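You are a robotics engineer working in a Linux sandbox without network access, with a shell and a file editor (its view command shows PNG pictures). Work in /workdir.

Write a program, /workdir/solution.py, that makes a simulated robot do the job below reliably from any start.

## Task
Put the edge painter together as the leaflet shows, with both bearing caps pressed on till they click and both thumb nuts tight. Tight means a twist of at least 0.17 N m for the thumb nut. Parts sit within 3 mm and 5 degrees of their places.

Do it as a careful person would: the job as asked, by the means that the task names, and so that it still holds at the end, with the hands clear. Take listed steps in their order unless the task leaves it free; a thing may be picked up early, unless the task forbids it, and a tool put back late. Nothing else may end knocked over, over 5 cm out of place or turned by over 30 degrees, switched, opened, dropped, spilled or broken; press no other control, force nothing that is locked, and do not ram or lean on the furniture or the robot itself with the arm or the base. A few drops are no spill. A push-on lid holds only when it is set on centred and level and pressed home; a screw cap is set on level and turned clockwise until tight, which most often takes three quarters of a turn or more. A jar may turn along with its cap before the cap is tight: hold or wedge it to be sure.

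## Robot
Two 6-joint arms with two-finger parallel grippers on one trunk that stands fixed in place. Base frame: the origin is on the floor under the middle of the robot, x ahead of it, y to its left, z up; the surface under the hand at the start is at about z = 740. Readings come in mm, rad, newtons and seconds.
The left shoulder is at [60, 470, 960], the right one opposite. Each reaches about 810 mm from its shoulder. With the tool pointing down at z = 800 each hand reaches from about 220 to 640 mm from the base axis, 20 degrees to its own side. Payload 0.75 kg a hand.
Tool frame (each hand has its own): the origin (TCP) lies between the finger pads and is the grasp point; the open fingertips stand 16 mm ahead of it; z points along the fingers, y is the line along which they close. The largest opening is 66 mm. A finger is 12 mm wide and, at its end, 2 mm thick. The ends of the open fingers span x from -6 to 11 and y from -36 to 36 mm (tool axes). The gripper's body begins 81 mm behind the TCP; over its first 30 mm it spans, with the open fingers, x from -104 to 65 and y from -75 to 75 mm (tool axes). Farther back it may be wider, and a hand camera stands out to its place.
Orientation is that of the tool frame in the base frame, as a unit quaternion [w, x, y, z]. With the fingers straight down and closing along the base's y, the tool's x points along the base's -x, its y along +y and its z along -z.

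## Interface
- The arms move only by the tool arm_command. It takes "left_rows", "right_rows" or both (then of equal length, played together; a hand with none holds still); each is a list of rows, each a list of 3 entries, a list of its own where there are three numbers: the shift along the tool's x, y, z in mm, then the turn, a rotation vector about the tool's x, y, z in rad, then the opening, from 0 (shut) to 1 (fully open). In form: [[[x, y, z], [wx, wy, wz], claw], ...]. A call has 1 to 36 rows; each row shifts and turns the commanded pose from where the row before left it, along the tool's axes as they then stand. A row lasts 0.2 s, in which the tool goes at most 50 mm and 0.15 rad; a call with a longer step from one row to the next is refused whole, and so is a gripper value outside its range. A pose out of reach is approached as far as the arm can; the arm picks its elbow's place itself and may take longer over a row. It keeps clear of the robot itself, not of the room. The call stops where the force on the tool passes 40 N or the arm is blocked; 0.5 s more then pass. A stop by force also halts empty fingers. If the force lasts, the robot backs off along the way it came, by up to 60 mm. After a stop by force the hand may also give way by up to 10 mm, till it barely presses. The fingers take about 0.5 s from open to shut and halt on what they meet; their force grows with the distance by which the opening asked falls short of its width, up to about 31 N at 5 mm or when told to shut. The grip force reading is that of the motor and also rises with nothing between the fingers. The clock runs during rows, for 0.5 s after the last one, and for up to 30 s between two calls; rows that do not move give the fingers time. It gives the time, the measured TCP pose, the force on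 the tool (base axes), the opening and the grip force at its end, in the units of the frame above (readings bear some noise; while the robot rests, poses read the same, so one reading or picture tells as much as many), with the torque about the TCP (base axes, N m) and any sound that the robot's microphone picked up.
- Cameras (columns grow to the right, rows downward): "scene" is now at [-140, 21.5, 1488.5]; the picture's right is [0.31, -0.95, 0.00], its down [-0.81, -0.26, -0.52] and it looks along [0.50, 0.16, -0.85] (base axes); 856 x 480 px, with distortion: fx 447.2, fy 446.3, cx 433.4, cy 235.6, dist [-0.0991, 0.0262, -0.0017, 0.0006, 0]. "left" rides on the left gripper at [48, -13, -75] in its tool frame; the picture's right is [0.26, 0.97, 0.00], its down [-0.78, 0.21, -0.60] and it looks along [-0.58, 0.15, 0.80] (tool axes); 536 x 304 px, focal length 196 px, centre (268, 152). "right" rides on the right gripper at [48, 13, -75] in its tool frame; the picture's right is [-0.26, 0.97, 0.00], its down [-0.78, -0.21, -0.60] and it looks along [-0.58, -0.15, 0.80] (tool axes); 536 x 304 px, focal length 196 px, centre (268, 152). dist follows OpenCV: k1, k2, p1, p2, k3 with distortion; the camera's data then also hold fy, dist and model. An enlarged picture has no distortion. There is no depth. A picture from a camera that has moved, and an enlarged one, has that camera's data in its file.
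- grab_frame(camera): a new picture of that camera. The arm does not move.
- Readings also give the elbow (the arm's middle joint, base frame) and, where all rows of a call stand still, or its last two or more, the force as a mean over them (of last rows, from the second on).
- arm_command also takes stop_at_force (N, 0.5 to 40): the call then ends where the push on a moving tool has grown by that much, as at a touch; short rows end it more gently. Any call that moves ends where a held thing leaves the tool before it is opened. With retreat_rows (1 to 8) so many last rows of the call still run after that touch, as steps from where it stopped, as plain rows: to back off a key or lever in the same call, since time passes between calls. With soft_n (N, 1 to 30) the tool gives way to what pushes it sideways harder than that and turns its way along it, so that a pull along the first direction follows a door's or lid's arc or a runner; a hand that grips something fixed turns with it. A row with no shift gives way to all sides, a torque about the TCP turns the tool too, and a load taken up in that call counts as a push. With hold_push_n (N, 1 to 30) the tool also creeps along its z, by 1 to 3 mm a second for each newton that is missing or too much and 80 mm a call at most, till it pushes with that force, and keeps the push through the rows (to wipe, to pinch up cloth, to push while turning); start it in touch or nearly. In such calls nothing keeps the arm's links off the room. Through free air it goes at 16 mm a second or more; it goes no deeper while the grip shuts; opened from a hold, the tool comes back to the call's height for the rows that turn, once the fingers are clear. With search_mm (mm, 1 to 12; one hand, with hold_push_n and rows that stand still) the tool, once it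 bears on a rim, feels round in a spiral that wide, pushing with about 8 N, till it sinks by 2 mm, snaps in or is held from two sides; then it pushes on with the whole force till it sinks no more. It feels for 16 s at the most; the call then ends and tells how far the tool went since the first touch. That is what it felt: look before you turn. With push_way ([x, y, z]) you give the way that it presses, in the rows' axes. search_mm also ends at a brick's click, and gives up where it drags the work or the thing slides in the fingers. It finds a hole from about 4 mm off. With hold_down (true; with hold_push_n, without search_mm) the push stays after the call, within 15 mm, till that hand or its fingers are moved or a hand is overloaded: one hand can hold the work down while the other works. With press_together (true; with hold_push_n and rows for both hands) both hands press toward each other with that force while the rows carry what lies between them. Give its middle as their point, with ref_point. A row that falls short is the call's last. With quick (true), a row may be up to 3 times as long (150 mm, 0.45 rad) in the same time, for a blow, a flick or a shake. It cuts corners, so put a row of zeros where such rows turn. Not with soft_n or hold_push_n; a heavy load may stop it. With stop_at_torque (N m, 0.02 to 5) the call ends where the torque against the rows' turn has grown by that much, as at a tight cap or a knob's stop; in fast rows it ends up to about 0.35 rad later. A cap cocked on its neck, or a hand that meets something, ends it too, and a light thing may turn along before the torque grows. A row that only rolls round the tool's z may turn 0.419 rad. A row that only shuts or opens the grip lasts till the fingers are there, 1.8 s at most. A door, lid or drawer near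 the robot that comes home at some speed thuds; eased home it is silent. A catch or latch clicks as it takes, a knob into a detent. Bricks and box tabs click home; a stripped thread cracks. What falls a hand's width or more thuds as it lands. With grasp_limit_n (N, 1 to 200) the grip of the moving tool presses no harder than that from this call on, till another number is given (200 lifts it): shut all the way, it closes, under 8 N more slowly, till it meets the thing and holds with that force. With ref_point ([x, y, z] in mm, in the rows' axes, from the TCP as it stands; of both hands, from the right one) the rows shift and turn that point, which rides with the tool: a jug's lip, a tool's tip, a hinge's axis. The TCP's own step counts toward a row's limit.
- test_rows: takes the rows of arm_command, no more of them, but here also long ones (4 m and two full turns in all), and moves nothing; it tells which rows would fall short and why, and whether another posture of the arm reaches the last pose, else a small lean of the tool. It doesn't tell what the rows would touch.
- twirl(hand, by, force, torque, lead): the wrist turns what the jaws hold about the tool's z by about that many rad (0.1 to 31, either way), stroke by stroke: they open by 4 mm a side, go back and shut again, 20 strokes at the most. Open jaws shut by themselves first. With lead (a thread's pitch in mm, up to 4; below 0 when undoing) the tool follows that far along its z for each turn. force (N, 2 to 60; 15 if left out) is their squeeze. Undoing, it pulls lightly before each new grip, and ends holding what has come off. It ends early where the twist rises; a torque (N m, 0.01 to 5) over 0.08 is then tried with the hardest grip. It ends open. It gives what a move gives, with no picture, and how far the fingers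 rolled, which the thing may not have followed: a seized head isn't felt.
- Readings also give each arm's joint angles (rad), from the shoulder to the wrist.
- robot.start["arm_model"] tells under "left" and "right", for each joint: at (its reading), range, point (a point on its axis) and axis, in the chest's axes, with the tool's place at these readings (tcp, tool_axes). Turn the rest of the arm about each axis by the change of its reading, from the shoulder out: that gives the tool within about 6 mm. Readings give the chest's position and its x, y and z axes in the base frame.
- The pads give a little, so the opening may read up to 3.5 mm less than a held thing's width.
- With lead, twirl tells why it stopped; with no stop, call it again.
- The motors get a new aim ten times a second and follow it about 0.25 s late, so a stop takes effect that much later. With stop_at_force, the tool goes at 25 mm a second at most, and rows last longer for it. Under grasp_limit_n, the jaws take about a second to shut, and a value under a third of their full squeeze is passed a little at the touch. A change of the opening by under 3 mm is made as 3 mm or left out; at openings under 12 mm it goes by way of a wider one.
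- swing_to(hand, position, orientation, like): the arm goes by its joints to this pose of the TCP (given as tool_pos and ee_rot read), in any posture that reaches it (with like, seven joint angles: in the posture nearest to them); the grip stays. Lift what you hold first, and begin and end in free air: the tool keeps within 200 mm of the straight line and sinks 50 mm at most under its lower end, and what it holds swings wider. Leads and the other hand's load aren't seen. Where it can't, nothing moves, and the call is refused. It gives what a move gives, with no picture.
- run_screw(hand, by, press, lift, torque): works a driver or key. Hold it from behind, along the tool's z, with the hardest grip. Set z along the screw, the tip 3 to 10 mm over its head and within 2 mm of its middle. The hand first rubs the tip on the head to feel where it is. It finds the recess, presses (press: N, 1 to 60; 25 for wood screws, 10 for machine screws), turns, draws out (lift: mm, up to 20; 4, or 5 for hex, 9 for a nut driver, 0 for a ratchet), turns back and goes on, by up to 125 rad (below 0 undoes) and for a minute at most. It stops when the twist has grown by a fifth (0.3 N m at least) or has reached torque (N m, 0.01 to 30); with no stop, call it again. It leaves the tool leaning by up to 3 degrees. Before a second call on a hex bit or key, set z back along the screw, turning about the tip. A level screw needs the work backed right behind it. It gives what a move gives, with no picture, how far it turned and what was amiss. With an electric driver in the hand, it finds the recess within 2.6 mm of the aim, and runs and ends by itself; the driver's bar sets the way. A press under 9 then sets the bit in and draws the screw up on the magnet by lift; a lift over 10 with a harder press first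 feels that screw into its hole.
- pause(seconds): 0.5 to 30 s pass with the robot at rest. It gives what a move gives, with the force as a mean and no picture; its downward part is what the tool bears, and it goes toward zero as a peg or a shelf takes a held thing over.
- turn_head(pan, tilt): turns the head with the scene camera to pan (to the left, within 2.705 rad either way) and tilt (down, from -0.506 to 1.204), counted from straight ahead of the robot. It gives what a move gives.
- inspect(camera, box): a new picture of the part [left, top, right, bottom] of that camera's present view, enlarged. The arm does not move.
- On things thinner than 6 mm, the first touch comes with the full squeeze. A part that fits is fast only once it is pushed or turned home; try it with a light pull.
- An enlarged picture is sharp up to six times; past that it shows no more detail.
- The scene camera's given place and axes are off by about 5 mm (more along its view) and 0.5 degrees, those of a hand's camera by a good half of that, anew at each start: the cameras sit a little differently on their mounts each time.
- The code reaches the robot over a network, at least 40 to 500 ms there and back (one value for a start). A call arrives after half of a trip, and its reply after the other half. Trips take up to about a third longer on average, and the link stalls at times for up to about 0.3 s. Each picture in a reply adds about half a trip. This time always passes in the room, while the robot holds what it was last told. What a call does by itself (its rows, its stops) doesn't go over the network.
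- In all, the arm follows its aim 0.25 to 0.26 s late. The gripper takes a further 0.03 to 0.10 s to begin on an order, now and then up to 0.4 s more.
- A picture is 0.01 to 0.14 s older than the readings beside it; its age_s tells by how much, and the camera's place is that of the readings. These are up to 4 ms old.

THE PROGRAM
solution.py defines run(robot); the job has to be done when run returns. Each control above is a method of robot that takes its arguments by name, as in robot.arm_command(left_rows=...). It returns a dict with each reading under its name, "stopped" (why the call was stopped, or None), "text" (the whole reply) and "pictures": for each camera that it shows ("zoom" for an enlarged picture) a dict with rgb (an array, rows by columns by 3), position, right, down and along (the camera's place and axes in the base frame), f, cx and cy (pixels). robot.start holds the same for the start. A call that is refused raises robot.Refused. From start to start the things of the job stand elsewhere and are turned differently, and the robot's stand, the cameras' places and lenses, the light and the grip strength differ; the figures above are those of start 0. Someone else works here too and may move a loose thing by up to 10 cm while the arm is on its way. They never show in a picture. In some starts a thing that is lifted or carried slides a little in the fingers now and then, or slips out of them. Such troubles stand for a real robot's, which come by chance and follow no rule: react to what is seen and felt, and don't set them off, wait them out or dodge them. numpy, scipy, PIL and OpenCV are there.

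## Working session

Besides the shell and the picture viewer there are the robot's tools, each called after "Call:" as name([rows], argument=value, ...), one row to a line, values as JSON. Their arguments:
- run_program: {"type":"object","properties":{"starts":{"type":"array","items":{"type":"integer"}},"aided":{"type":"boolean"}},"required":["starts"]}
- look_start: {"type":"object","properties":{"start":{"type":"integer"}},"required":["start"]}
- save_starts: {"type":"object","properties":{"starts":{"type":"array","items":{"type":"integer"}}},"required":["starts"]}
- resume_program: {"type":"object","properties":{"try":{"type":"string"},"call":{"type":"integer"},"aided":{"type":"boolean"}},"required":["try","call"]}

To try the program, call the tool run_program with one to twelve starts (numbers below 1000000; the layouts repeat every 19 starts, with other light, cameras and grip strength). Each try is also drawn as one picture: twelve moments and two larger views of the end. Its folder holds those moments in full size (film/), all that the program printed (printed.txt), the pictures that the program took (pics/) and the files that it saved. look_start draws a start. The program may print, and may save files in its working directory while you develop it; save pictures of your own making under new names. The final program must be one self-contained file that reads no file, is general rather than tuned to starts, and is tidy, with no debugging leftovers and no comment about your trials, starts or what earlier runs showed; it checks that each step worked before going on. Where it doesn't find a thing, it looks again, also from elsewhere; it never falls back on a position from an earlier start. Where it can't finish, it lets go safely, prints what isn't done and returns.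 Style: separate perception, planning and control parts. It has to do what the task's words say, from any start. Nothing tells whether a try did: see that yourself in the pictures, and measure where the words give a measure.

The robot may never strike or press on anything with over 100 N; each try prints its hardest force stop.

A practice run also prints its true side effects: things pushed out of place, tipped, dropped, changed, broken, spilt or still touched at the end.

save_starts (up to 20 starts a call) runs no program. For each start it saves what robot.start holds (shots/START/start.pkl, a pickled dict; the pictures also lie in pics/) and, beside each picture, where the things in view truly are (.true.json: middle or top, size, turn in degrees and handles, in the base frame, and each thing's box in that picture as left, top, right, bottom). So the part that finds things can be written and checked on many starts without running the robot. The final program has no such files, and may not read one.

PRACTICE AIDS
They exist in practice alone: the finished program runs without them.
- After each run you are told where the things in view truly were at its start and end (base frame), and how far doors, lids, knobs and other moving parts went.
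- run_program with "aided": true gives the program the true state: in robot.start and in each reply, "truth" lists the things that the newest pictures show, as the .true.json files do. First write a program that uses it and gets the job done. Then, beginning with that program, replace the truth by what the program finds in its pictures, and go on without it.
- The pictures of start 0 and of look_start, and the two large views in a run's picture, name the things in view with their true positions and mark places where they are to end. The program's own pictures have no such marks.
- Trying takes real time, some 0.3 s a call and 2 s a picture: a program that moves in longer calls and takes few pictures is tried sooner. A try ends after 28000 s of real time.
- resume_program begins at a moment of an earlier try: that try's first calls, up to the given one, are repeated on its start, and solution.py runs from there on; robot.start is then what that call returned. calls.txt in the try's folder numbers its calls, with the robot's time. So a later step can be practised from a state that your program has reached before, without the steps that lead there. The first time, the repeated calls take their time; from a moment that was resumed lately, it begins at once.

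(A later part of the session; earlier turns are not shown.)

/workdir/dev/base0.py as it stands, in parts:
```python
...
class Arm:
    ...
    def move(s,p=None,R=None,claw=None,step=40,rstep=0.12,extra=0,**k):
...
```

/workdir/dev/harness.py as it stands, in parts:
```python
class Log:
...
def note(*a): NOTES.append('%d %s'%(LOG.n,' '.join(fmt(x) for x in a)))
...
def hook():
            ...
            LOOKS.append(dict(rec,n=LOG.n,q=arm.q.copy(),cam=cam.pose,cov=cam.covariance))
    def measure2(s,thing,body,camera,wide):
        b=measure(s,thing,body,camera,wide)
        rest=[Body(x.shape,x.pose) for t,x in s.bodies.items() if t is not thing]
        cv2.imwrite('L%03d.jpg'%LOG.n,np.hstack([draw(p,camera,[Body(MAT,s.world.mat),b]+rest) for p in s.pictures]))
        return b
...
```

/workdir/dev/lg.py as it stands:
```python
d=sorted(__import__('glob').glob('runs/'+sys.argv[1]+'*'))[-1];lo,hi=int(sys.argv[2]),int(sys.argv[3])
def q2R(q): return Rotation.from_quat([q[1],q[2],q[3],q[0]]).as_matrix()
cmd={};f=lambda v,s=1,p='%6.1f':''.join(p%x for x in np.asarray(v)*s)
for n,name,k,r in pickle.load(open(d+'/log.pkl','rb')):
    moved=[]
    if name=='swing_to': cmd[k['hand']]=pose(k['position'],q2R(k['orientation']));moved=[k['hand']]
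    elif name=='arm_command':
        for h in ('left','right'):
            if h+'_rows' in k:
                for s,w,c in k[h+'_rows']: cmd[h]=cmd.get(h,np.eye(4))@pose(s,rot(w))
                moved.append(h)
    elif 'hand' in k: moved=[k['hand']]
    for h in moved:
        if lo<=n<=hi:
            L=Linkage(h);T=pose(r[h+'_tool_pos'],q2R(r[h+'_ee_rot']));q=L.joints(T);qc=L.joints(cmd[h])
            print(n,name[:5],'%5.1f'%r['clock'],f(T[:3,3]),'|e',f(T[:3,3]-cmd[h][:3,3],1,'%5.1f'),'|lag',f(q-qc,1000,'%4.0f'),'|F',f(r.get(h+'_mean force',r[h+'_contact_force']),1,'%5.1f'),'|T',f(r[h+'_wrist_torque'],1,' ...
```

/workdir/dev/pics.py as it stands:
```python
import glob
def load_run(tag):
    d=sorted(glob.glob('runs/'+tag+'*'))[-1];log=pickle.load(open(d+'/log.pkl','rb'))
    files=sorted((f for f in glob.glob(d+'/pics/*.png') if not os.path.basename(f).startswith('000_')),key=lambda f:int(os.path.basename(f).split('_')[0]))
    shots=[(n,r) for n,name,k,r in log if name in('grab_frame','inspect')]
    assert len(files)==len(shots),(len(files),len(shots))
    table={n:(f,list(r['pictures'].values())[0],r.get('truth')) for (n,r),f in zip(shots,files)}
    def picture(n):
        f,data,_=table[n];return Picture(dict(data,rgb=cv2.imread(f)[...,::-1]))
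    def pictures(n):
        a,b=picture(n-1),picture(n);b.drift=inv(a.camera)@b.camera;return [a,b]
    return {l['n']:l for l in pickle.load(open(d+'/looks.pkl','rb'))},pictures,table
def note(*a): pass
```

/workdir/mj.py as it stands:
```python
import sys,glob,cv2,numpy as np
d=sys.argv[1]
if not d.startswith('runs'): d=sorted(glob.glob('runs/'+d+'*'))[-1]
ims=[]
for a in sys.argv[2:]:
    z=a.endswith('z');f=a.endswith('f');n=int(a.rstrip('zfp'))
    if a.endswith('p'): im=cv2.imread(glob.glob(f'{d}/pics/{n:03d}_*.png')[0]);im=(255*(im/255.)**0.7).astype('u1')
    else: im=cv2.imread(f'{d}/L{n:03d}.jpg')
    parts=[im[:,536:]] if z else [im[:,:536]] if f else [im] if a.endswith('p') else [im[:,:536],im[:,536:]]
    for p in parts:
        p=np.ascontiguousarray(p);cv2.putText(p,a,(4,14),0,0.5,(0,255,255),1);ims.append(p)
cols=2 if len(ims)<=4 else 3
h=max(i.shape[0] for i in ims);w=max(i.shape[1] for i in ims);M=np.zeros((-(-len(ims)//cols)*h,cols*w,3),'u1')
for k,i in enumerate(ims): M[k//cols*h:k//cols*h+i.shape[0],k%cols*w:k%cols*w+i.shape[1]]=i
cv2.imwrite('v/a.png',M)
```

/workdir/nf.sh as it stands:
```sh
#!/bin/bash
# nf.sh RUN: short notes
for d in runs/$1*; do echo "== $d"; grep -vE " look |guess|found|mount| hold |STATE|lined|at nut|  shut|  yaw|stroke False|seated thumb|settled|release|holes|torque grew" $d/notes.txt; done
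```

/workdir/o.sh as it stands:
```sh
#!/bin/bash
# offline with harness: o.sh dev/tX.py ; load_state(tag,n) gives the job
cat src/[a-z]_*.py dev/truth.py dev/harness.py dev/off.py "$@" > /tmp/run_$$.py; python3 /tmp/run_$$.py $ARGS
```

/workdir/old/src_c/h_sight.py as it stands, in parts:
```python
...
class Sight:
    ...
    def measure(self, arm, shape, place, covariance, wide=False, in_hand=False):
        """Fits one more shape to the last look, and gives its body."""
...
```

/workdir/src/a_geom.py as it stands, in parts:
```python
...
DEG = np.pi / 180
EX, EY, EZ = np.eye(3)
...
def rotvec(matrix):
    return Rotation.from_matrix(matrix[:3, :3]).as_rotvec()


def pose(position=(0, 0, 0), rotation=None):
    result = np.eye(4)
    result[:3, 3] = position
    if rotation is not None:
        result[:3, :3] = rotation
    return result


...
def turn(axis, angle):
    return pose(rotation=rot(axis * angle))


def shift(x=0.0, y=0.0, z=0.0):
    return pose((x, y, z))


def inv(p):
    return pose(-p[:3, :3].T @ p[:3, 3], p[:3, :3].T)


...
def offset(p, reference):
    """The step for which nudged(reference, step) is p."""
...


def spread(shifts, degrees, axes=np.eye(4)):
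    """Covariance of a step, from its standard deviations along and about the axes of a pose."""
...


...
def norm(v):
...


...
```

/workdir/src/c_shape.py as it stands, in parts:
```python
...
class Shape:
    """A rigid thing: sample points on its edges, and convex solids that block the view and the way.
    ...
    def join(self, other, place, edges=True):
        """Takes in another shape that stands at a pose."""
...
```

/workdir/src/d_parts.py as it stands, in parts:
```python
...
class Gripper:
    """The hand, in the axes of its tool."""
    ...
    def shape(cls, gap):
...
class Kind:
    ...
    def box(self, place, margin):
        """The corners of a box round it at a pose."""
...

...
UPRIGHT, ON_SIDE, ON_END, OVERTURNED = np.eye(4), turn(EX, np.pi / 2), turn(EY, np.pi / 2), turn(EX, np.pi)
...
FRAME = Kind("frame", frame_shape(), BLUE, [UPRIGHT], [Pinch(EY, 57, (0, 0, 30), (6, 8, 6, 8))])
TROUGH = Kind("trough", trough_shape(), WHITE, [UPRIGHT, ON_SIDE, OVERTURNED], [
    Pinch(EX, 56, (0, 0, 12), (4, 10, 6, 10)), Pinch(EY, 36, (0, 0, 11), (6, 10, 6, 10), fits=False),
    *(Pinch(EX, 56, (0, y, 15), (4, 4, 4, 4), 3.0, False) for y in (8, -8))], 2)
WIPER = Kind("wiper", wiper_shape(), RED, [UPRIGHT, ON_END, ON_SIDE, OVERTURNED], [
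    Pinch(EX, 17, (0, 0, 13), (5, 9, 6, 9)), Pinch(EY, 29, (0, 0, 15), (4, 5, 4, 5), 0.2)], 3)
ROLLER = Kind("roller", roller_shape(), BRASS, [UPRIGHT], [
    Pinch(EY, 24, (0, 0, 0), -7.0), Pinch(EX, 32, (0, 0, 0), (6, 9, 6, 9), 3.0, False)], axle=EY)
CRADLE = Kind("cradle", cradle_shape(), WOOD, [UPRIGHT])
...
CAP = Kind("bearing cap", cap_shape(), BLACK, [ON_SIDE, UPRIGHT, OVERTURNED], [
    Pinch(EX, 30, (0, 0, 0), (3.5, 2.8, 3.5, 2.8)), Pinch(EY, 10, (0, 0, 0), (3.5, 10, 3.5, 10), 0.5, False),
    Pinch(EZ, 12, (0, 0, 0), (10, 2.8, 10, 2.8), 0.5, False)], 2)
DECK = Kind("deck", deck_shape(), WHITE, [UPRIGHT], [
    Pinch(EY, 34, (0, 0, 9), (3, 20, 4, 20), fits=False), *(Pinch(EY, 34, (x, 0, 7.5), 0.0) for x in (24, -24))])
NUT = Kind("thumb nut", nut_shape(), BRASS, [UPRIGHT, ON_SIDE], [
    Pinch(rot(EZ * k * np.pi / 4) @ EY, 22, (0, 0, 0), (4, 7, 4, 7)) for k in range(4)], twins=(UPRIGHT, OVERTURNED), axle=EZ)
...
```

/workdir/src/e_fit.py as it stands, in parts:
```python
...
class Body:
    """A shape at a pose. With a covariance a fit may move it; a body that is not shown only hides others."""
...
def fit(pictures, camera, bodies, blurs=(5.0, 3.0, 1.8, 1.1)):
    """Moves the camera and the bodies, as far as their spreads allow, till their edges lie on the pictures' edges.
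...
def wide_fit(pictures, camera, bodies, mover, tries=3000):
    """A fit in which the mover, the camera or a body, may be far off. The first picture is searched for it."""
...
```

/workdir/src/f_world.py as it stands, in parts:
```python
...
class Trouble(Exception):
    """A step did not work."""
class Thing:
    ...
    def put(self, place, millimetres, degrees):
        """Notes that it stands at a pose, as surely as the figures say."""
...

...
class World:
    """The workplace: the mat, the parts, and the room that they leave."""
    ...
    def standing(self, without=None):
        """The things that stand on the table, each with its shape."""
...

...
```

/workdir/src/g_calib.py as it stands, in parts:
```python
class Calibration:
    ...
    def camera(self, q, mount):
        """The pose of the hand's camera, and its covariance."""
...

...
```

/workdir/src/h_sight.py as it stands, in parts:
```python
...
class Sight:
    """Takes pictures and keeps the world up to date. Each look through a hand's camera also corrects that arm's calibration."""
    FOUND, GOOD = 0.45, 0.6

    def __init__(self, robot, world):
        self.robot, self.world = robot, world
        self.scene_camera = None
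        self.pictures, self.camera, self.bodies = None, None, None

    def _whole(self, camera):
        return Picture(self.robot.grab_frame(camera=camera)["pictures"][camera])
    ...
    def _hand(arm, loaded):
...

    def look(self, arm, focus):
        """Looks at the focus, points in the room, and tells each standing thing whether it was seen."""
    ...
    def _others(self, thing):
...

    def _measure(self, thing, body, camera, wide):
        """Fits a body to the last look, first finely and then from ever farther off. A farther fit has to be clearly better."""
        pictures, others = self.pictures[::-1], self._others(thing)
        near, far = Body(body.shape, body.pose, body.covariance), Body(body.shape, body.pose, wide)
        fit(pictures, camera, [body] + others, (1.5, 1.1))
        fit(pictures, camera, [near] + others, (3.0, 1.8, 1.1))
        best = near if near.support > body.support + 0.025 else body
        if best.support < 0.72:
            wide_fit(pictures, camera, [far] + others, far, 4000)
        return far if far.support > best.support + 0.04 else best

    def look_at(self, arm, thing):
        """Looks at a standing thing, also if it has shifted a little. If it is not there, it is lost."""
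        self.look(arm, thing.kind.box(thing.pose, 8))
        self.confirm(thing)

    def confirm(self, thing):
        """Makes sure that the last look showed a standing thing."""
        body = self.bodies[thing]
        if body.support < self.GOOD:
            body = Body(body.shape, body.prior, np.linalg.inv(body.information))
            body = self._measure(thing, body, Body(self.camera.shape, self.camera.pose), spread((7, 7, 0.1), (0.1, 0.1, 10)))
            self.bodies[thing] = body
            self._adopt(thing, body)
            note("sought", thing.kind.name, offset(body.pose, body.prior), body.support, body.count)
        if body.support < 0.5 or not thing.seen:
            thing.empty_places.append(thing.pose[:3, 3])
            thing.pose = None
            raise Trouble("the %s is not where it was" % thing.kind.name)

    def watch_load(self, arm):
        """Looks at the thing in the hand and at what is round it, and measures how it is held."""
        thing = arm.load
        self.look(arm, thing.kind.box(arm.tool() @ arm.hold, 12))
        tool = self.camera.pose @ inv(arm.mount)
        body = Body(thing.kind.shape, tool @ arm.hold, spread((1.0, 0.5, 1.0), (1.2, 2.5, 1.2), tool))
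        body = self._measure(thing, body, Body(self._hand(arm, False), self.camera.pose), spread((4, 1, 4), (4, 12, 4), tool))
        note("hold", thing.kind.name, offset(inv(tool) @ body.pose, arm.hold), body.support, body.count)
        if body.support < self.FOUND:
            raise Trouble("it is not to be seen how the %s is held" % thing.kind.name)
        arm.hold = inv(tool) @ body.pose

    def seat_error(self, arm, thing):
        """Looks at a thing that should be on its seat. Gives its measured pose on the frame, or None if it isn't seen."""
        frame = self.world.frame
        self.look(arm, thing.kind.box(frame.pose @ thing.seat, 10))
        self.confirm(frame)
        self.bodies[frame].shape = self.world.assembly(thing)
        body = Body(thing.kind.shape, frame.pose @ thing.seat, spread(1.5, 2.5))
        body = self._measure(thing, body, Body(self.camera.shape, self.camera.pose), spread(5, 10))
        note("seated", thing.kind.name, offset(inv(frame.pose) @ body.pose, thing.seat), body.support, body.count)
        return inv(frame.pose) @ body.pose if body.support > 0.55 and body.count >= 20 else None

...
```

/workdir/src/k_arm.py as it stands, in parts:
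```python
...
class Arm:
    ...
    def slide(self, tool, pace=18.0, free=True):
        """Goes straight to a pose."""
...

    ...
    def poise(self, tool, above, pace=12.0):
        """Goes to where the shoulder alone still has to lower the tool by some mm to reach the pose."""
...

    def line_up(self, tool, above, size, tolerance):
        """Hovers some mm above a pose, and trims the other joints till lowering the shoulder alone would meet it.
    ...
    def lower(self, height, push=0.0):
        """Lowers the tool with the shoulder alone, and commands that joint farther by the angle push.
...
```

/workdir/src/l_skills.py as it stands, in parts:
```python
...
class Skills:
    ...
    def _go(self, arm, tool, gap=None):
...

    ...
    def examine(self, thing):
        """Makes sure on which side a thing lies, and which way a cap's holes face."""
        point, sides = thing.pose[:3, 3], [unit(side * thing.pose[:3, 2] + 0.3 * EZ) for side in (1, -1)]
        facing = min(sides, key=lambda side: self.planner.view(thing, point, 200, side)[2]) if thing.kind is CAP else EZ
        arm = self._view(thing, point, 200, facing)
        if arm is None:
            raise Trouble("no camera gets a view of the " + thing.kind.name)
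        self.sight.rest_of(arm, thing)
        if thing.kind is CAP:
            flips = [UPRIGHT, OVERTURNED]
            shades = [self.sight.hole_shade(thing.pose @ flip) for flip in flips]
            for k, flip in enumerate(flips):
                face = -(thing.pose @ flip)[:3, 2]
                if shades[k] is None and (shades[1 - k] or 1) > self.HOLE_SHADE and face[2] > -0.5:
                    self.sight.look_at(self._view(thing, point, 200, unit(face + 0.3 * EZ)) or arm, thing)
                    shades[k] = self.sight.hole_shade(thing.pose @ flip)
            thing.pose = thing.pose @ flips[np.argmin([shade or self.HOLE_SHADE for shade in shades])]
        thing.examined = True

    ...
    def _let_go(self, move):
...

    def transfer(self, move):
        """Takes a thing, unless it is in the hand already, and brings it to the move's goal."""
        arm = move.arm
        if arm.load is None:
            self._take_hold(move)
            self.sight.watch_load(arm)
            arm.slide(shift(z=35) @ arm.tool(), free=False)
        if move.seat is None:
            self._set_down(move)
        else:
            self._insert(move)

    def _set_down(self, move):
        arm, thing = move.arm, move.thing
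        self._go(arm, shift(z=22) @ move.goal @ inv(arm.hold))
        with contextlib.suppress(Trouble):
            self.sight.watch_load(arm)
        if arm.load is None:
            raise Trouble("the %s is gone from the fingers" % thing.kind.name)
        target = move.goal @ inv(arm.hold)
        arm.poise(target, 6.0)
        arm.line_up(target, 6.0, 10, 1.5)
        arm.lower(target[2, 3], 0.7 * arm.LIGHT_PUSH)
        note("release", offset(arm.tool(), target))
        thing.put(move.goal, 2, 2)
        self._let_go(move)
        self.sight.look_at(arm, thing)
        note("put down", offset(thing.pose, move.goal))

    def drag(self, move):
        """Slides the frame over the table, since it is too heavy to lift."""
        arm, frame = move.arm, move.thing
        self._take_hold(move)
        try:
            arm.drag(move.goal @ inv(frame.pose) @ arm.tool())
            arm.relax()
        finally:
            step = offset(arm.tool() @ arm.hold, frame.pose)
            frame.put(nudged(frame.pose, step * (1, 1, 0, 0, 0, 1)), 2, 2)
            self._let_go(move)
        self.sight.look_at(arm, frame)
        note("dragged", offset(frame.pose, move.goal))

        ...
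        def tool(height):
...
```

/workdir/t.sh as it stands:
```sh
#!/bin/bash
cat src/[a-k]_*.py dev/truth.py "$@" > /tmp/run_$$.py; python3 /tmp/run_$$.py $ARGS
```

```bash
cd /workdir && python3 mj.py 026_start3 207 212 218 238; ARGS="026_start3 204 221" ./t.sh dev/lg.py
```

```text
205 arm_c 290.9  343.6-128.0 762.1 |e  -0.7  4.9 -8.9 |lag   -3   6  14   1  -2  -5 |F  -2.5  4.7  1.3 |T  -0.08 -0.05  0.02 |g 42.2 
208 arm_c 292.3  343.5-128.1 762.2 |e  -2.3  4.3-10.1 |lag   -1  10   9  -1   2   0 |F  -1.8  3.7  1.7 |T   0.02 -0.02  0.00 |g 42.2 
209 arm_c 293.5  342.8-126.8 756.3 |e  -1.7  3.4 -7.2 |lag   -1   6   9   1   0  -3 |F  -2.0  3.2  1.3 |T  -0.07 -0.04  0.05 |g 42.2 
210 arm_c 295.2  341.8-127.3 755.7 |e  -2.7  2.9 -7.8 |lag    0   9   6   4   3  -7 |F  -1.2  1.8  1.5 |T   0.05 -0.01 -0.06 |g 28.9 
213 arm_c 296.8  341.4-126.8 755.6 |e  -4.8  9.1-33.6 |lag   -0  47   8   2  -5  -3 |F   3.0 -6.0 -1.3 |T   0.00  0.01 -0.02 |g 28.9 
214 arm_c 298.2  341.3-125.7 789.0 |e  -3.8  8.9-37.7 |lag   -1  50  14   4 -12  -7 |F   1.1 -4.0 -2.5 |T  -0.03 -0.06  0.05 |g 28.9 
215 arm_c 306.1  431.5 188.4 875.5 |e   0.4 -0.3 -3.9 |lag    3   9  -8  -9  -2   9 |F   0.7 -1.0  1.3 |T   0.06 -0.06  0.08 |g 28.9 
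216 arm_c 308.6  433.8 231.1 779.5 |e  -4.5  1.1 -4.2 |lag    1  10   5  -4   6   4 |F  -4.2  1.2  2.3 |T  -0.08  0.12 -0.01 |g 28.9 
219 arm_c 311.6  439.2 230.2 772.2 |e  -1.6  1.6  2.6 |lag   -1  -9   9  -6   5  33 |F -10.6  3.4 13.9 |T   1.16 -0.70  0.78 |g 28.9 
220 arm_c 312.6  439.4 230.1 772.0 |e   0.0  2.0  5.6 |lag   -4 -12   6  -0  11  31 |F  -7.1  3.8 17.2 |T   1.49 -0.86  0.58 |g 28.9 
221 arm_c 313.7  440.2 230.1 772.9 |e   0.2 -0.1  6.8 |lag    2 -14   0  -6  10  36 |F -10.2  3.8 19.1 |T   1.61 -0.96  0.73 |g 28.9 
```

View /workdir/v/a.png

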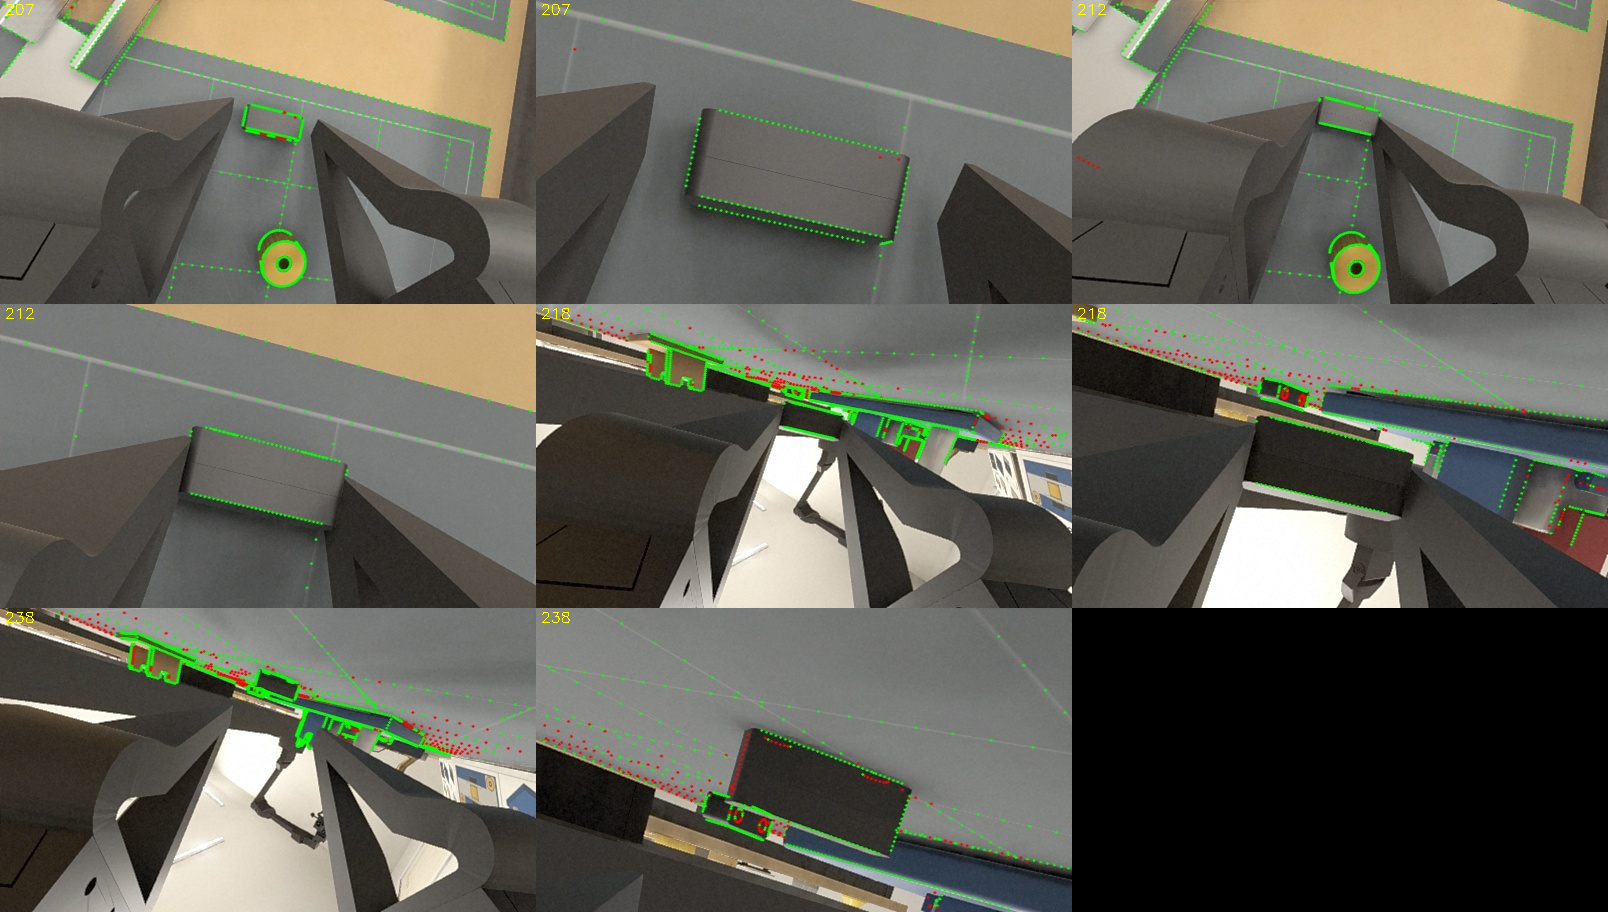

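```bash
cd /workdir && cat > dev/t24.py <<'E'
import re
KINDS={k.name:k for k in (FRAME,CRADLE,ROLLER,DECK,TROUGH,WIPER,CAP,NUT)}
for tag in sys.argv[1:]:
    looks,pictures,table=load_run(tag)
    for n,l in looks.items():
        if l['held'] is None: continue
        w=World();w.mat=l['mat']
        for t,(name,p,c,seat,held) in zip(w.things,l['things']): t.pose,t.covariance,t.seat,t.held=p,c,seat,held
        th=w.things[l['held']];tool=l['cam']@inv(l['mount'])
        hand=Shape(1).join(Gripper.shape(l['gap']),inv(l['mount']),False);cam=Body(hand,l['cam'])
        others=[Body(s,t.pose,shown=False) for t,s in w.standing()];pics=pictures(n)[::-1]
        out=[]
        for blurs,cov in (((1.5,1.1),spread((1,.5,1),(1.2,1.5,1.2),tool)),((3,1.8,1.1),spread((1,.5,1),(1.2,1.5,1.2),tool)),(None,spread((4,1,4),(3,7,3),tool))):
            b=Body(th.kind.shape,tool@l['hold'],cov)
            if blurs: fit(pics,cam,[b]+others,blurs)
            else: wide_fit(pics,cam,[b]+others,b,4000)
            o=offset(inv(tool)@b.pose,l['hold']);out.append('%.2f %3d [%4.1f %4.1f %4.1f|%4.1f %5.1f %4.1f]'%(b.support,b.count,*o[:3],*o[3:]/DEG))
        print('%3d %6s'%(n,th.kind.name[-6:]),'  '.join(out),flush=True)
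E
ARGS="026_start3 022" ./t.sh dev/pics.py dev/t24.py
```

```text
 73 trough 0.84 480 [-0.4  0.1  0.1|-0.1  -0.5 -0.1]  0.84 480 [-0.4  0.1  0.1|-0.1  -0.5 -0.1]  0.84 480 [-0.4  0.1  0.1|-0.2  -0.5 -0.1]
 78 trough 0.83 480 [ 0.1 -0.0 -0.1| 0.0   0.5 -0.0]  0.83 480 [ 0.1 -0.0 -0.1| 0.0   0.5 -0.0]  0.83 480 [ 0.1 -0.0 -0.1| 0.0   0.5 -0.0]
 81 trough 0.83 480 [ 0.1 -0.1  0.1| 0.1   0.0  0.0]  0.83 480 [ 0.1 -0.1  0.1| 0.1   0.0  0.0]  0.83 480 [ 0.1 -0.1  0.1| 0.1   0.0  0.0]
107  wiper 0.86 142 [-0.5  0.0  0.3| 0.3  -0.2  0.3]  0.86 144 [-0.5  0.0  0.3| 0.3  -0.2  0.3]  0.86 130 [-0.6  0.1  0.3| 0.3  -0.4  0.3]
113  wiper 0.86 136 [-0.3 -0.0  0.5| 0.1  -0.2  0.1]  0.86 134 [-0.3 -0.0  0.5| 0.1  -0.2  0.1]  0.86 124 [-0.4  0.0  0.5|-0.0  -0.6  0.0]
116  wiper 0.86 128 [-0.0 -0.0 -0.1|-0.0  -0.1  0.0]  0.86 128 [-0.0 -0.0 -0.1|-0.0  -0.1  0.0]  0.86 130 [-0.1  0.0 -0.0|-0.1  -0.2 -0.0]
142 roller 0.80 135 [ 0.4 -0.2 -0.6| 0.3   0.8 -1.0]  0.80 136 [ 0.4 -0.2 -0.7| 0.2   0.8 -1.1]  0.80 136 [ 0.2 -0.1 -0.5| 0.4  16.2 -0.9]
146 roller 0.80 164 [-0.3 -0.2  0.5|-0.0   1.8  0.9]  0.80 164 [-0.4 -0.2  0.7|-0.3   1.6  0.8]  0.82 158 [-0.4 -0.2  0.3| 0.1  16.2  1.0]
149 roller 0.79 158 [-0.1  0.4  0.2| 0.0   0.4 -0.3]  0.78 158 [-0.0  0.5  0.8| 0.7   0.6 -0.9]  0.78 162 [-0.0  0.4  0.4| 0.4   6.2 -0.5]
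185 ng cap 0.81 278 [-0.1 -0.3  0.1| 0.3  -1.2 -0.1]  0.81 280 [-0.1 -0.2  0.1| 0.3  -1.2 -0.1]  0.82 278 [-0.1 -0.3  0.1| 0.5  -1.3 -0.0]
189 ng cap 0.79 276 [-0.2 -0.1  0.4| 0.2  -0.2  0.0]  0.79 276 [-0.1 -0.1  0.4| 0.2  -0.2  0.0]  0.79 276 [-0.2 -0.1  0.4| 0.6  -0.2  0.2]
212 ng cap 0.68 198 [ 0.7 -0.0 -0.8| 0.4   0.7  0.2]  0.67 198 [ 0.7 -0.0 -0.8| 0.4   0.7  0.3]  0.79 168 [ 0.9  0.0  1.6| 0.8  16.1  0.6]
218 ng cap 0.86 164 [-0.6  0.2  1.4|-0.3   0.1 -0.1]  0.86 164 [-0.7  0.2  1.4|-0.4   0.1 -0.2]  0.86 164 [-0.8  0.3  1.7|-1.3   0.1 -0.6]
251 ng cap 0.79 192 [-0.7 -0.0  0.8|-0.1   1.0  0.4]  0.79 192 [-0.7 -0.0  0.7|-0.1   1.0  0.4]  0.79 192 [-0.8 -0.0  1.0| 0.0   1.2  0.4]
256 ng cap 0.85 192 [-0.3  0.0  0.7|-0.2   0.0 -0.0]  0.85 192 [-0.3  0.0  0.7|-0.2   0.0 -0.0]  0.85 192 [-0.4  0.0  0.9|-0.5   0.2 -0.2]
259 ng cap 0.84 192 [ 0.1  0.0 -0.0|-0.2   0.1 -0.1]  0.84 192 [ 0.1  0.0 -0.0|-0.2   0.1 -0.1]  0.84 192 [ 0.1 -0.0 -0.0|-0.8   0.1 -0.4]
296 ng cap 0.83 276 [ 0.6  0.1  0.1|-0.2  -1.2  0.1]  0.83 276 [ 0.6  0.1  0.1|-0.2  -1.2  0.2]  0.83 276 [ 0.6  0.1  0.0|-0.4  -1.4  0.1]
301 ng cap 0.83 280 [ 0.1  0.0 -0.1| 0.0   0.0  0.1]  0.83 280 [ 0.1  0.1 -0.1| 0.0   0.0  0.1]  0.83 280 [ 0.1  0.0 -0.1| 0.1  -0.1  0.1]
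322 ng cap 0.84 192 [-1.3  0.0  2.4|-0.2  -0.8 -0.6]  0.84 192 [-1.4  0.0  2.4|-0.2  -0.8 -0.6]  0.84 194 [-1.7  0.5  3.1|-1.4  -1.2 -1.2]
327 ng cap 0.86 192 [ 0.5 -0.0 -0.7| 0.0   0.3  0.2]  0.86 192 [ 0.5 -0.0 -0.7| 0.0   0.3  0.2]  0.86 192 [ 0.6 -0.0 -0.9| 0.3   0.4  0.4]
347 ng cap 0.84 192 [-0.5  0.0  0.9|-0.2  -0.4  0.0]  0.84 192 [-0.5  0.0  0.9|-0.3  -0.4  0.0]  0.83 192 [-0.6  0.0  1.2|-0.7  -0.2 -0.2]
352 ng cap 0.86 192 [-0.3  0.0  0.9| 0.0   0.8  0.0]  0.86 192 [-0.3  0.0  0.9| 0.0   0.8  0.0]  0.86 192 [-0.4  0.0  1.2| 0.1   1.0  0.0]
355 ng cap 0.86 192 [-0.2  0.0  0.3|-0.0   0.2 -0.0]  0.86 192 [-0.2  0.0  0.3|-0.0   0.2 -0.0]  0.86 192 [-0.2  0.0  0.3|-0.1   0.3 -0.1]
380   deck 0.80 600 [-0.6  0.3 -0.0|-0.8  -0.0 -0.5]  0.80 600 [-0.6  0.3 -0.0|-0.8  -0.0 -0.5]  0.80 600 [-0.6  0.3 -0.0|-0.9  -0.0 -0.5]
384   deck 0.78 598 [ 0.1 -0.0  0.0| 0.4  -0.2 -0.0]  0.78 598 [ 0.1 -0.0  0.0| 0.4  -0.2 -0.0]  0.78 598 [ 0.1 -0.0  0.1| 0.4  -0.2 -0.0]
387   deck 0.78 598 [ 0.0  0.1 -0.3|-0.6   0.1  0.1]  0.79 600 [ 0.0  0.1 -0.3|-0.6   0.1  0.1]  0.78 599 [ 0.0  0.1 -0.3|-0.6   0.1  0.1]
418 mb nut 0.73 202 [-0.1 -0.0  0.5|-0.1  -1.5 -0.0]  0.73 202 [-0.1 -0.0  0.5|-0.1  -1.4 -0.0]  0.76 184 [-1.1 -0.1  1.1|-0.5  -6.7 -0.2]
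423 mb nut 0.79 198 [ 0.3 -0.1  0.0| 0.6   0.7  0.2]  0.79 198 [ 0.3 -0.1 -0.0| 0.6   0.8  0.2]  0.79 196 [ 0.3 -0.3  0.0| 2.1   1.4  0.6]
426 mb nut 0.79 193 [-0.1 -0.1  0.0| 0.5   0.0  0.2]  0.79 196 [-0.1 -0.1  0.0| 0.5  -0.2  0.1]  0.79 186 [ 0.2 -0.0 -0.2| 0.7   1.1  0.2]
552 mb nut 0.75 230 [-0.0  0.2  0.6|-0.3   1.4 -0.0]  0.75 228 [-0.1  0.2  0.6|-0.1   1.3  0.0]  0.75 226 [ 0.1  0.3  0.6|-0.7   1.9 -1.4]
557 mb nut 0.79 226 [ 0.3 -0.2 -0.8|-0.1  -1.7 -0.2]  0.80 226 [ 0.2 -0.2 -0.7|-0.1  -1.7  0.0]  0.80 226 [ 0.3 -0.2 -0.9|-0.2  -1.9  0.8]
561 mb nut 0.79 225 [ 0.0 -0.1 -0.2| 0.0  -0.4  0.1]  0.79 223 [ 0.0 -0.1 -0.2|-0.1  -0.5  0.4]  0.79 219 [-0.0 -0.1 -0.2| 0.1  -0.9  1.4]
 72 mb nut 0.80 238 [ 0.2  0.1  0.0|-0.7  -1.8 -0.0]  0.80 240 [ 0.3  0.1  0.0|-0.6  -1.8 -0.0]  0.80 238 [ 0.3  0.1  0.0|-0.8  -1.9 -0.0]
 77 mb nut 0.79 240 [ 0.0  0.0 -0.0|-0.1  -0.1 -0.0]  0.79 240 [ 0.0 -0.0 -0.0|-0.1  -0.1 -0.0]  0.78 240 [ 0.0  0.0 -0.0|-0.1  -0.1 -0.1]
117 trough 0.78 500 [-0.2  0.1  0.2| 0.3   0.3  0.3]  0.78 500 [-0.3  0.1  0.2| 0.3   0.3  0.3]  0.78 502 [-0.2  0.1  0.2| 0.4   0.3  0.3]
122 trough 0.79 500 [ 0.0  0.1 -0.1|-0.3  -0.4  0.2]  0.79 502 [ 0.0  0.1 -0.1|-0.3  -0.3  0.2]  0.79 502 [ 0.0  0.1 -0.1|-0.3  -0.4  0.2]
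125 trough 0.81 500 [ 0.1 -0.0 -0.1| 0.1   0.0 -0.1]  0.81 502 [ 0.1  0.0 -0.1| 0.0   0.0 -0.1]  0.81 502 [ 0.1 -0.0 -0.1| 0.1   0.0 -0.1]
156  wiper 0.86 116 [ 0.7 -0.1  0.0|-0.3  -0.4  0.0]  0.86 116 [ 0.7 -0.1  0.0|-0.3  -0.4  0.0]  0.86 116 [ 0.7 -0.1 -0.0|-0.4  -0.4  0.0]
162  wiper 0.86 116 [-0.2 -0.0  0.2|-0.1  -0.0 -0.0]  0.86 116 [-0.2 -0.0  0.2|-0.1  -0.0 -0.0]  0.86 116 [-0.1 -0.1  0.3|-0.0   0.4 -0.0]
183  wiper 0.85 120 [ 0.7 -0.2  0.1|-0.1  -0.2 -0.2]  0.85 114 [ 0.7 -0.2  0.1|-0.1  -0.3 -0.2]  0.85 106 [ 1.0 -0.2  0.1|-0.0   0.5 -0.2]
188  wiper 0.80 104 [ 0.1 -0.0  0.1| 0.2   0.3  0.2]  0.79 114 [ 1.0  0.2 -1.2| 0.3  -0.2  0.5]  0.83 134 [ 3.4 -0.1 -1.7| 1.8   5.6  2.2]
191  wiper 0.79 134 [ 0.8 -0.0 -0.7| 0.5   0.6  0.2]  0.80 132 [ 0.7 -0.0 -0.7| 0.5   0.5  0.2]  0.80 134 [ 1.5 -0.1 -0.7| 0.7   2.8  0.8]
207  wiper 0.77 134 [ 0.4 -0.0 -0.5| 0.6   1.2 -0.4]  0.83 110 [-1.6 -0.4  2.0|-0.5   0.9 -1.2]  0.83 112 [-2.1 -0.5  2.2|-0.5  -0.1 -1.4]
241 roller 0.75 166 [ 0.4  0.1 -0.2| 0.4  -0.0 -1.0]  0.76 166 [ 0.4  0.1 -0.2| 0.3  -0.1 -0.9]  0.75 166 [ 0.3  0.0 -0.0| 0.2   1.5 -0.4]
246 roller 0.82 166 [-0.0 -0.1 -0.0| 0.2   1.2  1.0]  0.82 168 [-0.0 -0.1 -0.0| 0.2   1.2  1.1]  0.82 170 [-0.1 -0.1 -0.1| 0.2  11.5  1.1]
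250 roller 0.80 168 [ 0.0 -0.1 -0.1|-0.4   0.4 -0.3]  0.81 168 [ 0.0 -0.0 -0.1|-0.3   0.3 -0.3]  0.81 168 [-0.0 -0.0 -0.0|-0.4   3.7 -0.3]
286 ng cap 0.44 164 [ 1.3  0.5 -2.3|-0.0   2.0 -0.1]  0.83 200 [ 1.4 -0.1 -0.5|-0.1   0.5 -0.1]  0.85 164 [ 1.5 -0.2  1.9| 0.1  15.1  0.1]
290 ng cap 0.80 196 [-0.4 -0.1  0.7|-0.2  -0.4 -0.1]  0.80 200 [-0.4 -0.1  0.7|-0.3  -0.4 -0.1]  0.80 196 [-0.5 -0.1  0.8|-0.6  -0.5 -0.3]
313 ng cap 0.86 196 [-0.2  0.1  1.0|-0.1   0.3 -0.2]  0.86 196 [-0.2  0.1  1.0|-0.1   0.3 -0.2]  0.86 196 [-0.3  0.2  1.2|-0.4   0.4 -0.3]
318 ng cap 0.45 206 [ 1.7  0.1 -0.1| 0.7   0.5 -1.0]  0.86 218 [ 1.9  0.0  0.1|-0.1  -0.6  0.1]  0.86 220 [ 1.9  0.0 -0.0|-0.1  -0.7  0.1]
321 ng cap 0.86 222 [ 0.2 -0.0  0.0| 0.0  -0.0 -0.0]  0.86 222 [ 0.2 -0.0  0.0| 0.0  -0.0 -0.0]  0.86 222 [ 0.2 -0.0  0.0| 0.0  -0.0 -0.0]
356 ng cap 0.85 194 [-0.3 -0.1  2.5| 0.4  -0.3 -0.1]  0.85 196 [-0.3 -0.3  2.4| 0.5  -0.3 -0.1]  0.85 198 [-0.7 -0.9  3.1| 1.4  -0.6  0.3]
361 ng cap 0.86 192 [ 0.6  0.0 -1.1| 0.0   0.2 -0.1]  0.86 192 [ 0.6  0.0 -1.1| 0.0   0.2 -0.0]  0.86 192 [ 0.8  0.0 -1.6| 0.0   0.4 -0.1]
382 ng cap 0.87 192 [-0.1  0.0  0.7|-0.2   0.4  0.2]  0.87 192 [-0.1  0.0  0.6|-0.2   0.4  0.2]  0.87 192 [-0.2  0.0  0.8|-0.4   0.5  0.1]
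387 ng cap 0.85 192 [ 0.2  0.0 -0.1| 0.2   0.4  0.1]  0.85 192 [ 0.2  0.0 -0.1| 0.2   0.4  0.1]  0.85 192 [ 0.2  0.0 -0.1| 0.6   0.4  0.3]
390 ng cap 0.86 192 [-0.2 -0.0  0.2|-0.1   0.1  0.0]  0.86 192 [-0.2 -0.0  0.2|-0.1   0.1  0.0]  0.86 192 [-0.2  0.0  0.3|-0.2   0.1 -0.1]
419   deck 0.83 432 [ 0.3 -0.4 -0.0| 0.7  -0.0 -0.1]  0.83 432 [ 0.3 -0.4 -0.0| 0.7  -0.0 -0.1]  0.83 432 [ 0.3 -0.4  0.0| 0.7  -0.0 -0.1]
424   deck 0.68 440 [ 0.2  0.2  5.1|-0.5   0.3 -0.2]  0.83 429 [ 0.1  0.2  5.4|-0.2   0.2 -0.1]  0.84 429 [ 0.0  0.2  5.5|-0.1   0.2 -0.1]
446   deck 0.84 434 [ 0.5  0.0 -0.3| 0.3   0.1  0.2]  0.84 434 [ 0.5  0.0 -0.3| 0.3   0.1  0.2]  0.84 434 [ 0.5  0.0 -0.3| 0.3   0.1  0.2]
451   deck 0.84 435 [-0.0 -0.0 -0.1| 0.1   0.1 -0.0]  0.84 435 [-0.0 -0.0 -0.1| 0.1   0.1 -0.0]  0.84 435 [-0.0 -0.0 -0.1| 0.2   0.1 -0.0]
454   deck 0.84 433 [ 0.1  0.0  0.0| 0.1   0.0 -0.0]  0.84 434 [ 0.1  0.0 -0.0| 0.1   0.0 -0.0]  0.84 434 [ 0.1  0.0 -0.0| 0.1   0.0 -0.0]
480 mb nut 0.81 240 [ 0.2  0.0 -0.0|-0.2  -1.4 -0.0]  0.81 240 [ 0.2  0.0 -0.0|-0.2  -1.4 -0.0]  0.80 240 [ 0.2  0.0  0.0|-0.2  -1.5 -0.1]
485 mb nut 0.82 240 [-0.0  0.1  0.2| 0.3   0.1  0.0]  0.82 240 [-0.0  0.1  0.2| 0.3   0.1  0.0]  0.82 240 [-0.0  0.0  0.2| 0.4   0.1  0.0]
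488 mb nut 0.81 240 [ 0.1  0.1  0.1| 0.2  -0.0  0.0]  0.81 242 [ 0.1  0.1  0.1| 0.2   0.0 -0.0]  0.81 242 [ 0.1  0.1  0.2| 0.2   0.0 -0.2]
610 mb nut 0.76 226 [ 0.3  0.1 -0.1|-0.2  -0.9 -0.0]  0.76 230 [ 0.3  0.1 -0.1|-0.1  -0.9 -0.2]  0.76 228 [ 0.3  0.1 -0.1|-0.2  -0.9 -0.3]
616 mb nut 0.81 228 [ 0.1 -0.1 -0.6|-0.1   0.2 -0.0]  0.81 228 [ 0.2 -0.1 -0.6|-0.1   0.2 -0.0]  0.81 228 [ 0.1 -0.1 -0.5|-0.2   0.2 -0.1]
619 mb nut 0.81 227 [-0.2 -0.1  0.4| 0.1  -0.1  0.1]  0.81 226 [-0.2 -0.1  0.4| 0.2  -0.2  0.0]  0.81 227 [-0.2 -0.1  0.5| 0.3  -0.1 -0.8]
```

```bash
cd /workdir && cat > sub.py <<'E'
def sub(f,a,b):
    f='src/'+f if '/' not in f else f
    s=open(f).read(); assert s.count(a)==1,(f,a,s.count(a)); open(f,'w').write(s.replace(a,b))
def between(f,a,b,new):
    f='src/'+f if '/' not in f else f
    s=open(f).read(); assert s.count(a)==1,(f,a,s.count(a)); i=s.index(a); j=s.index(b,i+1) if b else len(s); open(f,'w').write(s[:i]+new+s[j:])
E
python3 - <<'E'
from sub import *
between('h_sight.py','    def _measure(self','    def look_at(','''    def _measure(self, thing, body, camera, wider, widest):
        """Fits a body to the last look, first finely and then with wider spreads. A wider fit has to be clearly better."""
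        pictures, others = self.pictures[::-1], self._others(thing)
        near, far = Body(body.shape, body.pose, wider), Body(body.shape, body.pose, widest)
        fit(pictures, camera, [body] + others, (1.5, 1.1))
        fit(pictures, camera, [near] + others, (3.0, 1.8, 1.1))
        best = near if near.support > body.support + 0.05 else body
        if best.support < self.SURE:
            wide_fit(pictures, camera, [far] + others, far, 4000)
        note("   measured", body.support, near.support, far.support)
        return far if far.support > max(best.support + 0.08, self.SURE) else best

''')
sub('h_sight.py','FOUND, GOOD = 0.45, 0.6','FOUND, GOOD, SURE = 0.45, 0.6, 0.64')
sub('h_sight.py','''            body = self._measure(thing, body, Body(self.camera.shape, self.camera.pose), spread((7, 7, 0.1), (0.1, 0.1, 10)))
''','''            body = self._measure(thing, body, Body(self.camera.shape, self.camera.pose),
                                 spread((2, 2, 0.1), (0.1, 0.1, 4)), spread((7, 7, 0.1), (0.1, 0.1, 10)))
''')
between('h_sight.py','    def watch_load(self','    def seat_error(','''    def watch_load(self, arm, lifted=True):
        """Looks at the thing in the hand and at what is round it, and measures how it is held."""
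        thing = arm.load
        self.look(arm, thing.kind.box(arm.tool() @ arm.hold, 12))
        tool = self.camera.pose @ inv(arm.mount)
        spreads = ([spread(0.15, 0.4), spread((1.0, 0.4, 1.0), (1.0, 2.0, 1.0), tool), spread((4, 1, 4), (3, 8, 3), tool)] if lifted else
                   [spread((1, 1, 0.12), 0.7), spread((1.5, 1.5, 0.2), 1.0), spread((3, 3, 1.5), 2.5)])
        body = Body(thing.kind.shape, tool @ arm.hold, spreads[0])
        body = self._measure(thing, body, Body(self._hand(arm, False), self.camera.pose), *spreads[1:])
        note("hold", thing.kind.name, offset(inv(tool) @ body.pose, arm.hold), body.support, body.count)
        if body.support < self.FOUND:
            raise Trouble("it is not to be seen how the %s is held" % thing.kind.name)
        arm.hold = inv(tool) @ body.pose

''')
sub('h_sight.py','''        body = Body(thing.kind.shape, frame.pose @ thing.seat, spread(1.5, 2.5))
        body = self._measure(thing, body, Body(self.camera.shape, self.camera.pose), spread(5, 10))
''','''        body = Body(thing.kind.shape, frame.pose @ thing.seat, spread(0.8, 1.5))
        body = self._measure(thing, body, Body(self.camera.shape, self.camera.pose), spread(1.5, 2.5), spread(5, 10))
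''')
sub('l_skills.py','flips = [UPRIGHT, OVERTURNED]','flips = [UPRIGHT, turn(EY, np.pi)]')
sub('l_skills.py','''            self.sight.watch_load(arm)
            arm.slide(shift(z=35)''','''            self.sight.watch_load(arm, lifted=False)
            arm.slide(shift(z=35)''')
between('l_skills.py','    def _set_down(self','    def drag(self','''    def _set_down(self, move):
        arm, thing = move.arm, move.thing

        def tool(height):
            axes = (move.goal @ move.grip)[:3, :3]
            return pose(move.goal[:3, 3] + height * EZ - axes @ arm.hold[:3, 3], axes)

        self._go(arm, tool(22))
        with contextlib.suppress(Trouble):
            self.sight.watch_load(arm)
        arm.poise(tool(0), 6.0)
        arm.line_up(tool(0), 6.0, 10, 1.5)
        if arm.lower(tool(0)[2, 3], 0.7 * arm.LIGHT_PUSH) > 7:
            raise Trouble("something is in the way of the " + thing.kind.name)
        note("release", offset(arm.tool(), tool(0)))
        thing.put(move.goal, 2, 2)
        self._let_go(move)
        self.sight.look_at(arm, thing)
        note("put down", offset(thing.pose, move.goal))

''')
sub('l_skills.py','''            self.sight.watch_load(arm)
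            self.sight.confirm(frame)
''','''            self.sight.watch_load(arm)
            self.sight.confirm(frame)
            if thing.kind is not ROLLER and norm(rotvec(arm.hold @ move.grip)) > 9 * DEG:
                raise Trouble("the %s has turned in the fingers" % thing.kind.name)
''')
sub('dev/harness.py','''    def measure2(s,thing,body,camera,wide):
        b=measure(s,thing,body,camera,wide)''','''    def measure2(s,thing,body,camera,*wide):
        b=measure(s,thing,body,camera,*wide)''')
E
sed -i 's/|holes|/|holes|measured|/' nf.sh; ./o.sh dev/t23.py 2>&1 | grep -v holds | head -5; ./mk.sh
```

```text
026_start0 [ 445.53 -225.29  744.94] [-0.87 -0.49  0.  ] [ 0.49 -0.87  0.  ] frame [412.2   97.18 739.37]
  with room 118
  with room 138
   there is no way to move the bearing cap 0.18512892723083496
   r30 45>44 q1.47>1.13! 0.13528156280517578
```

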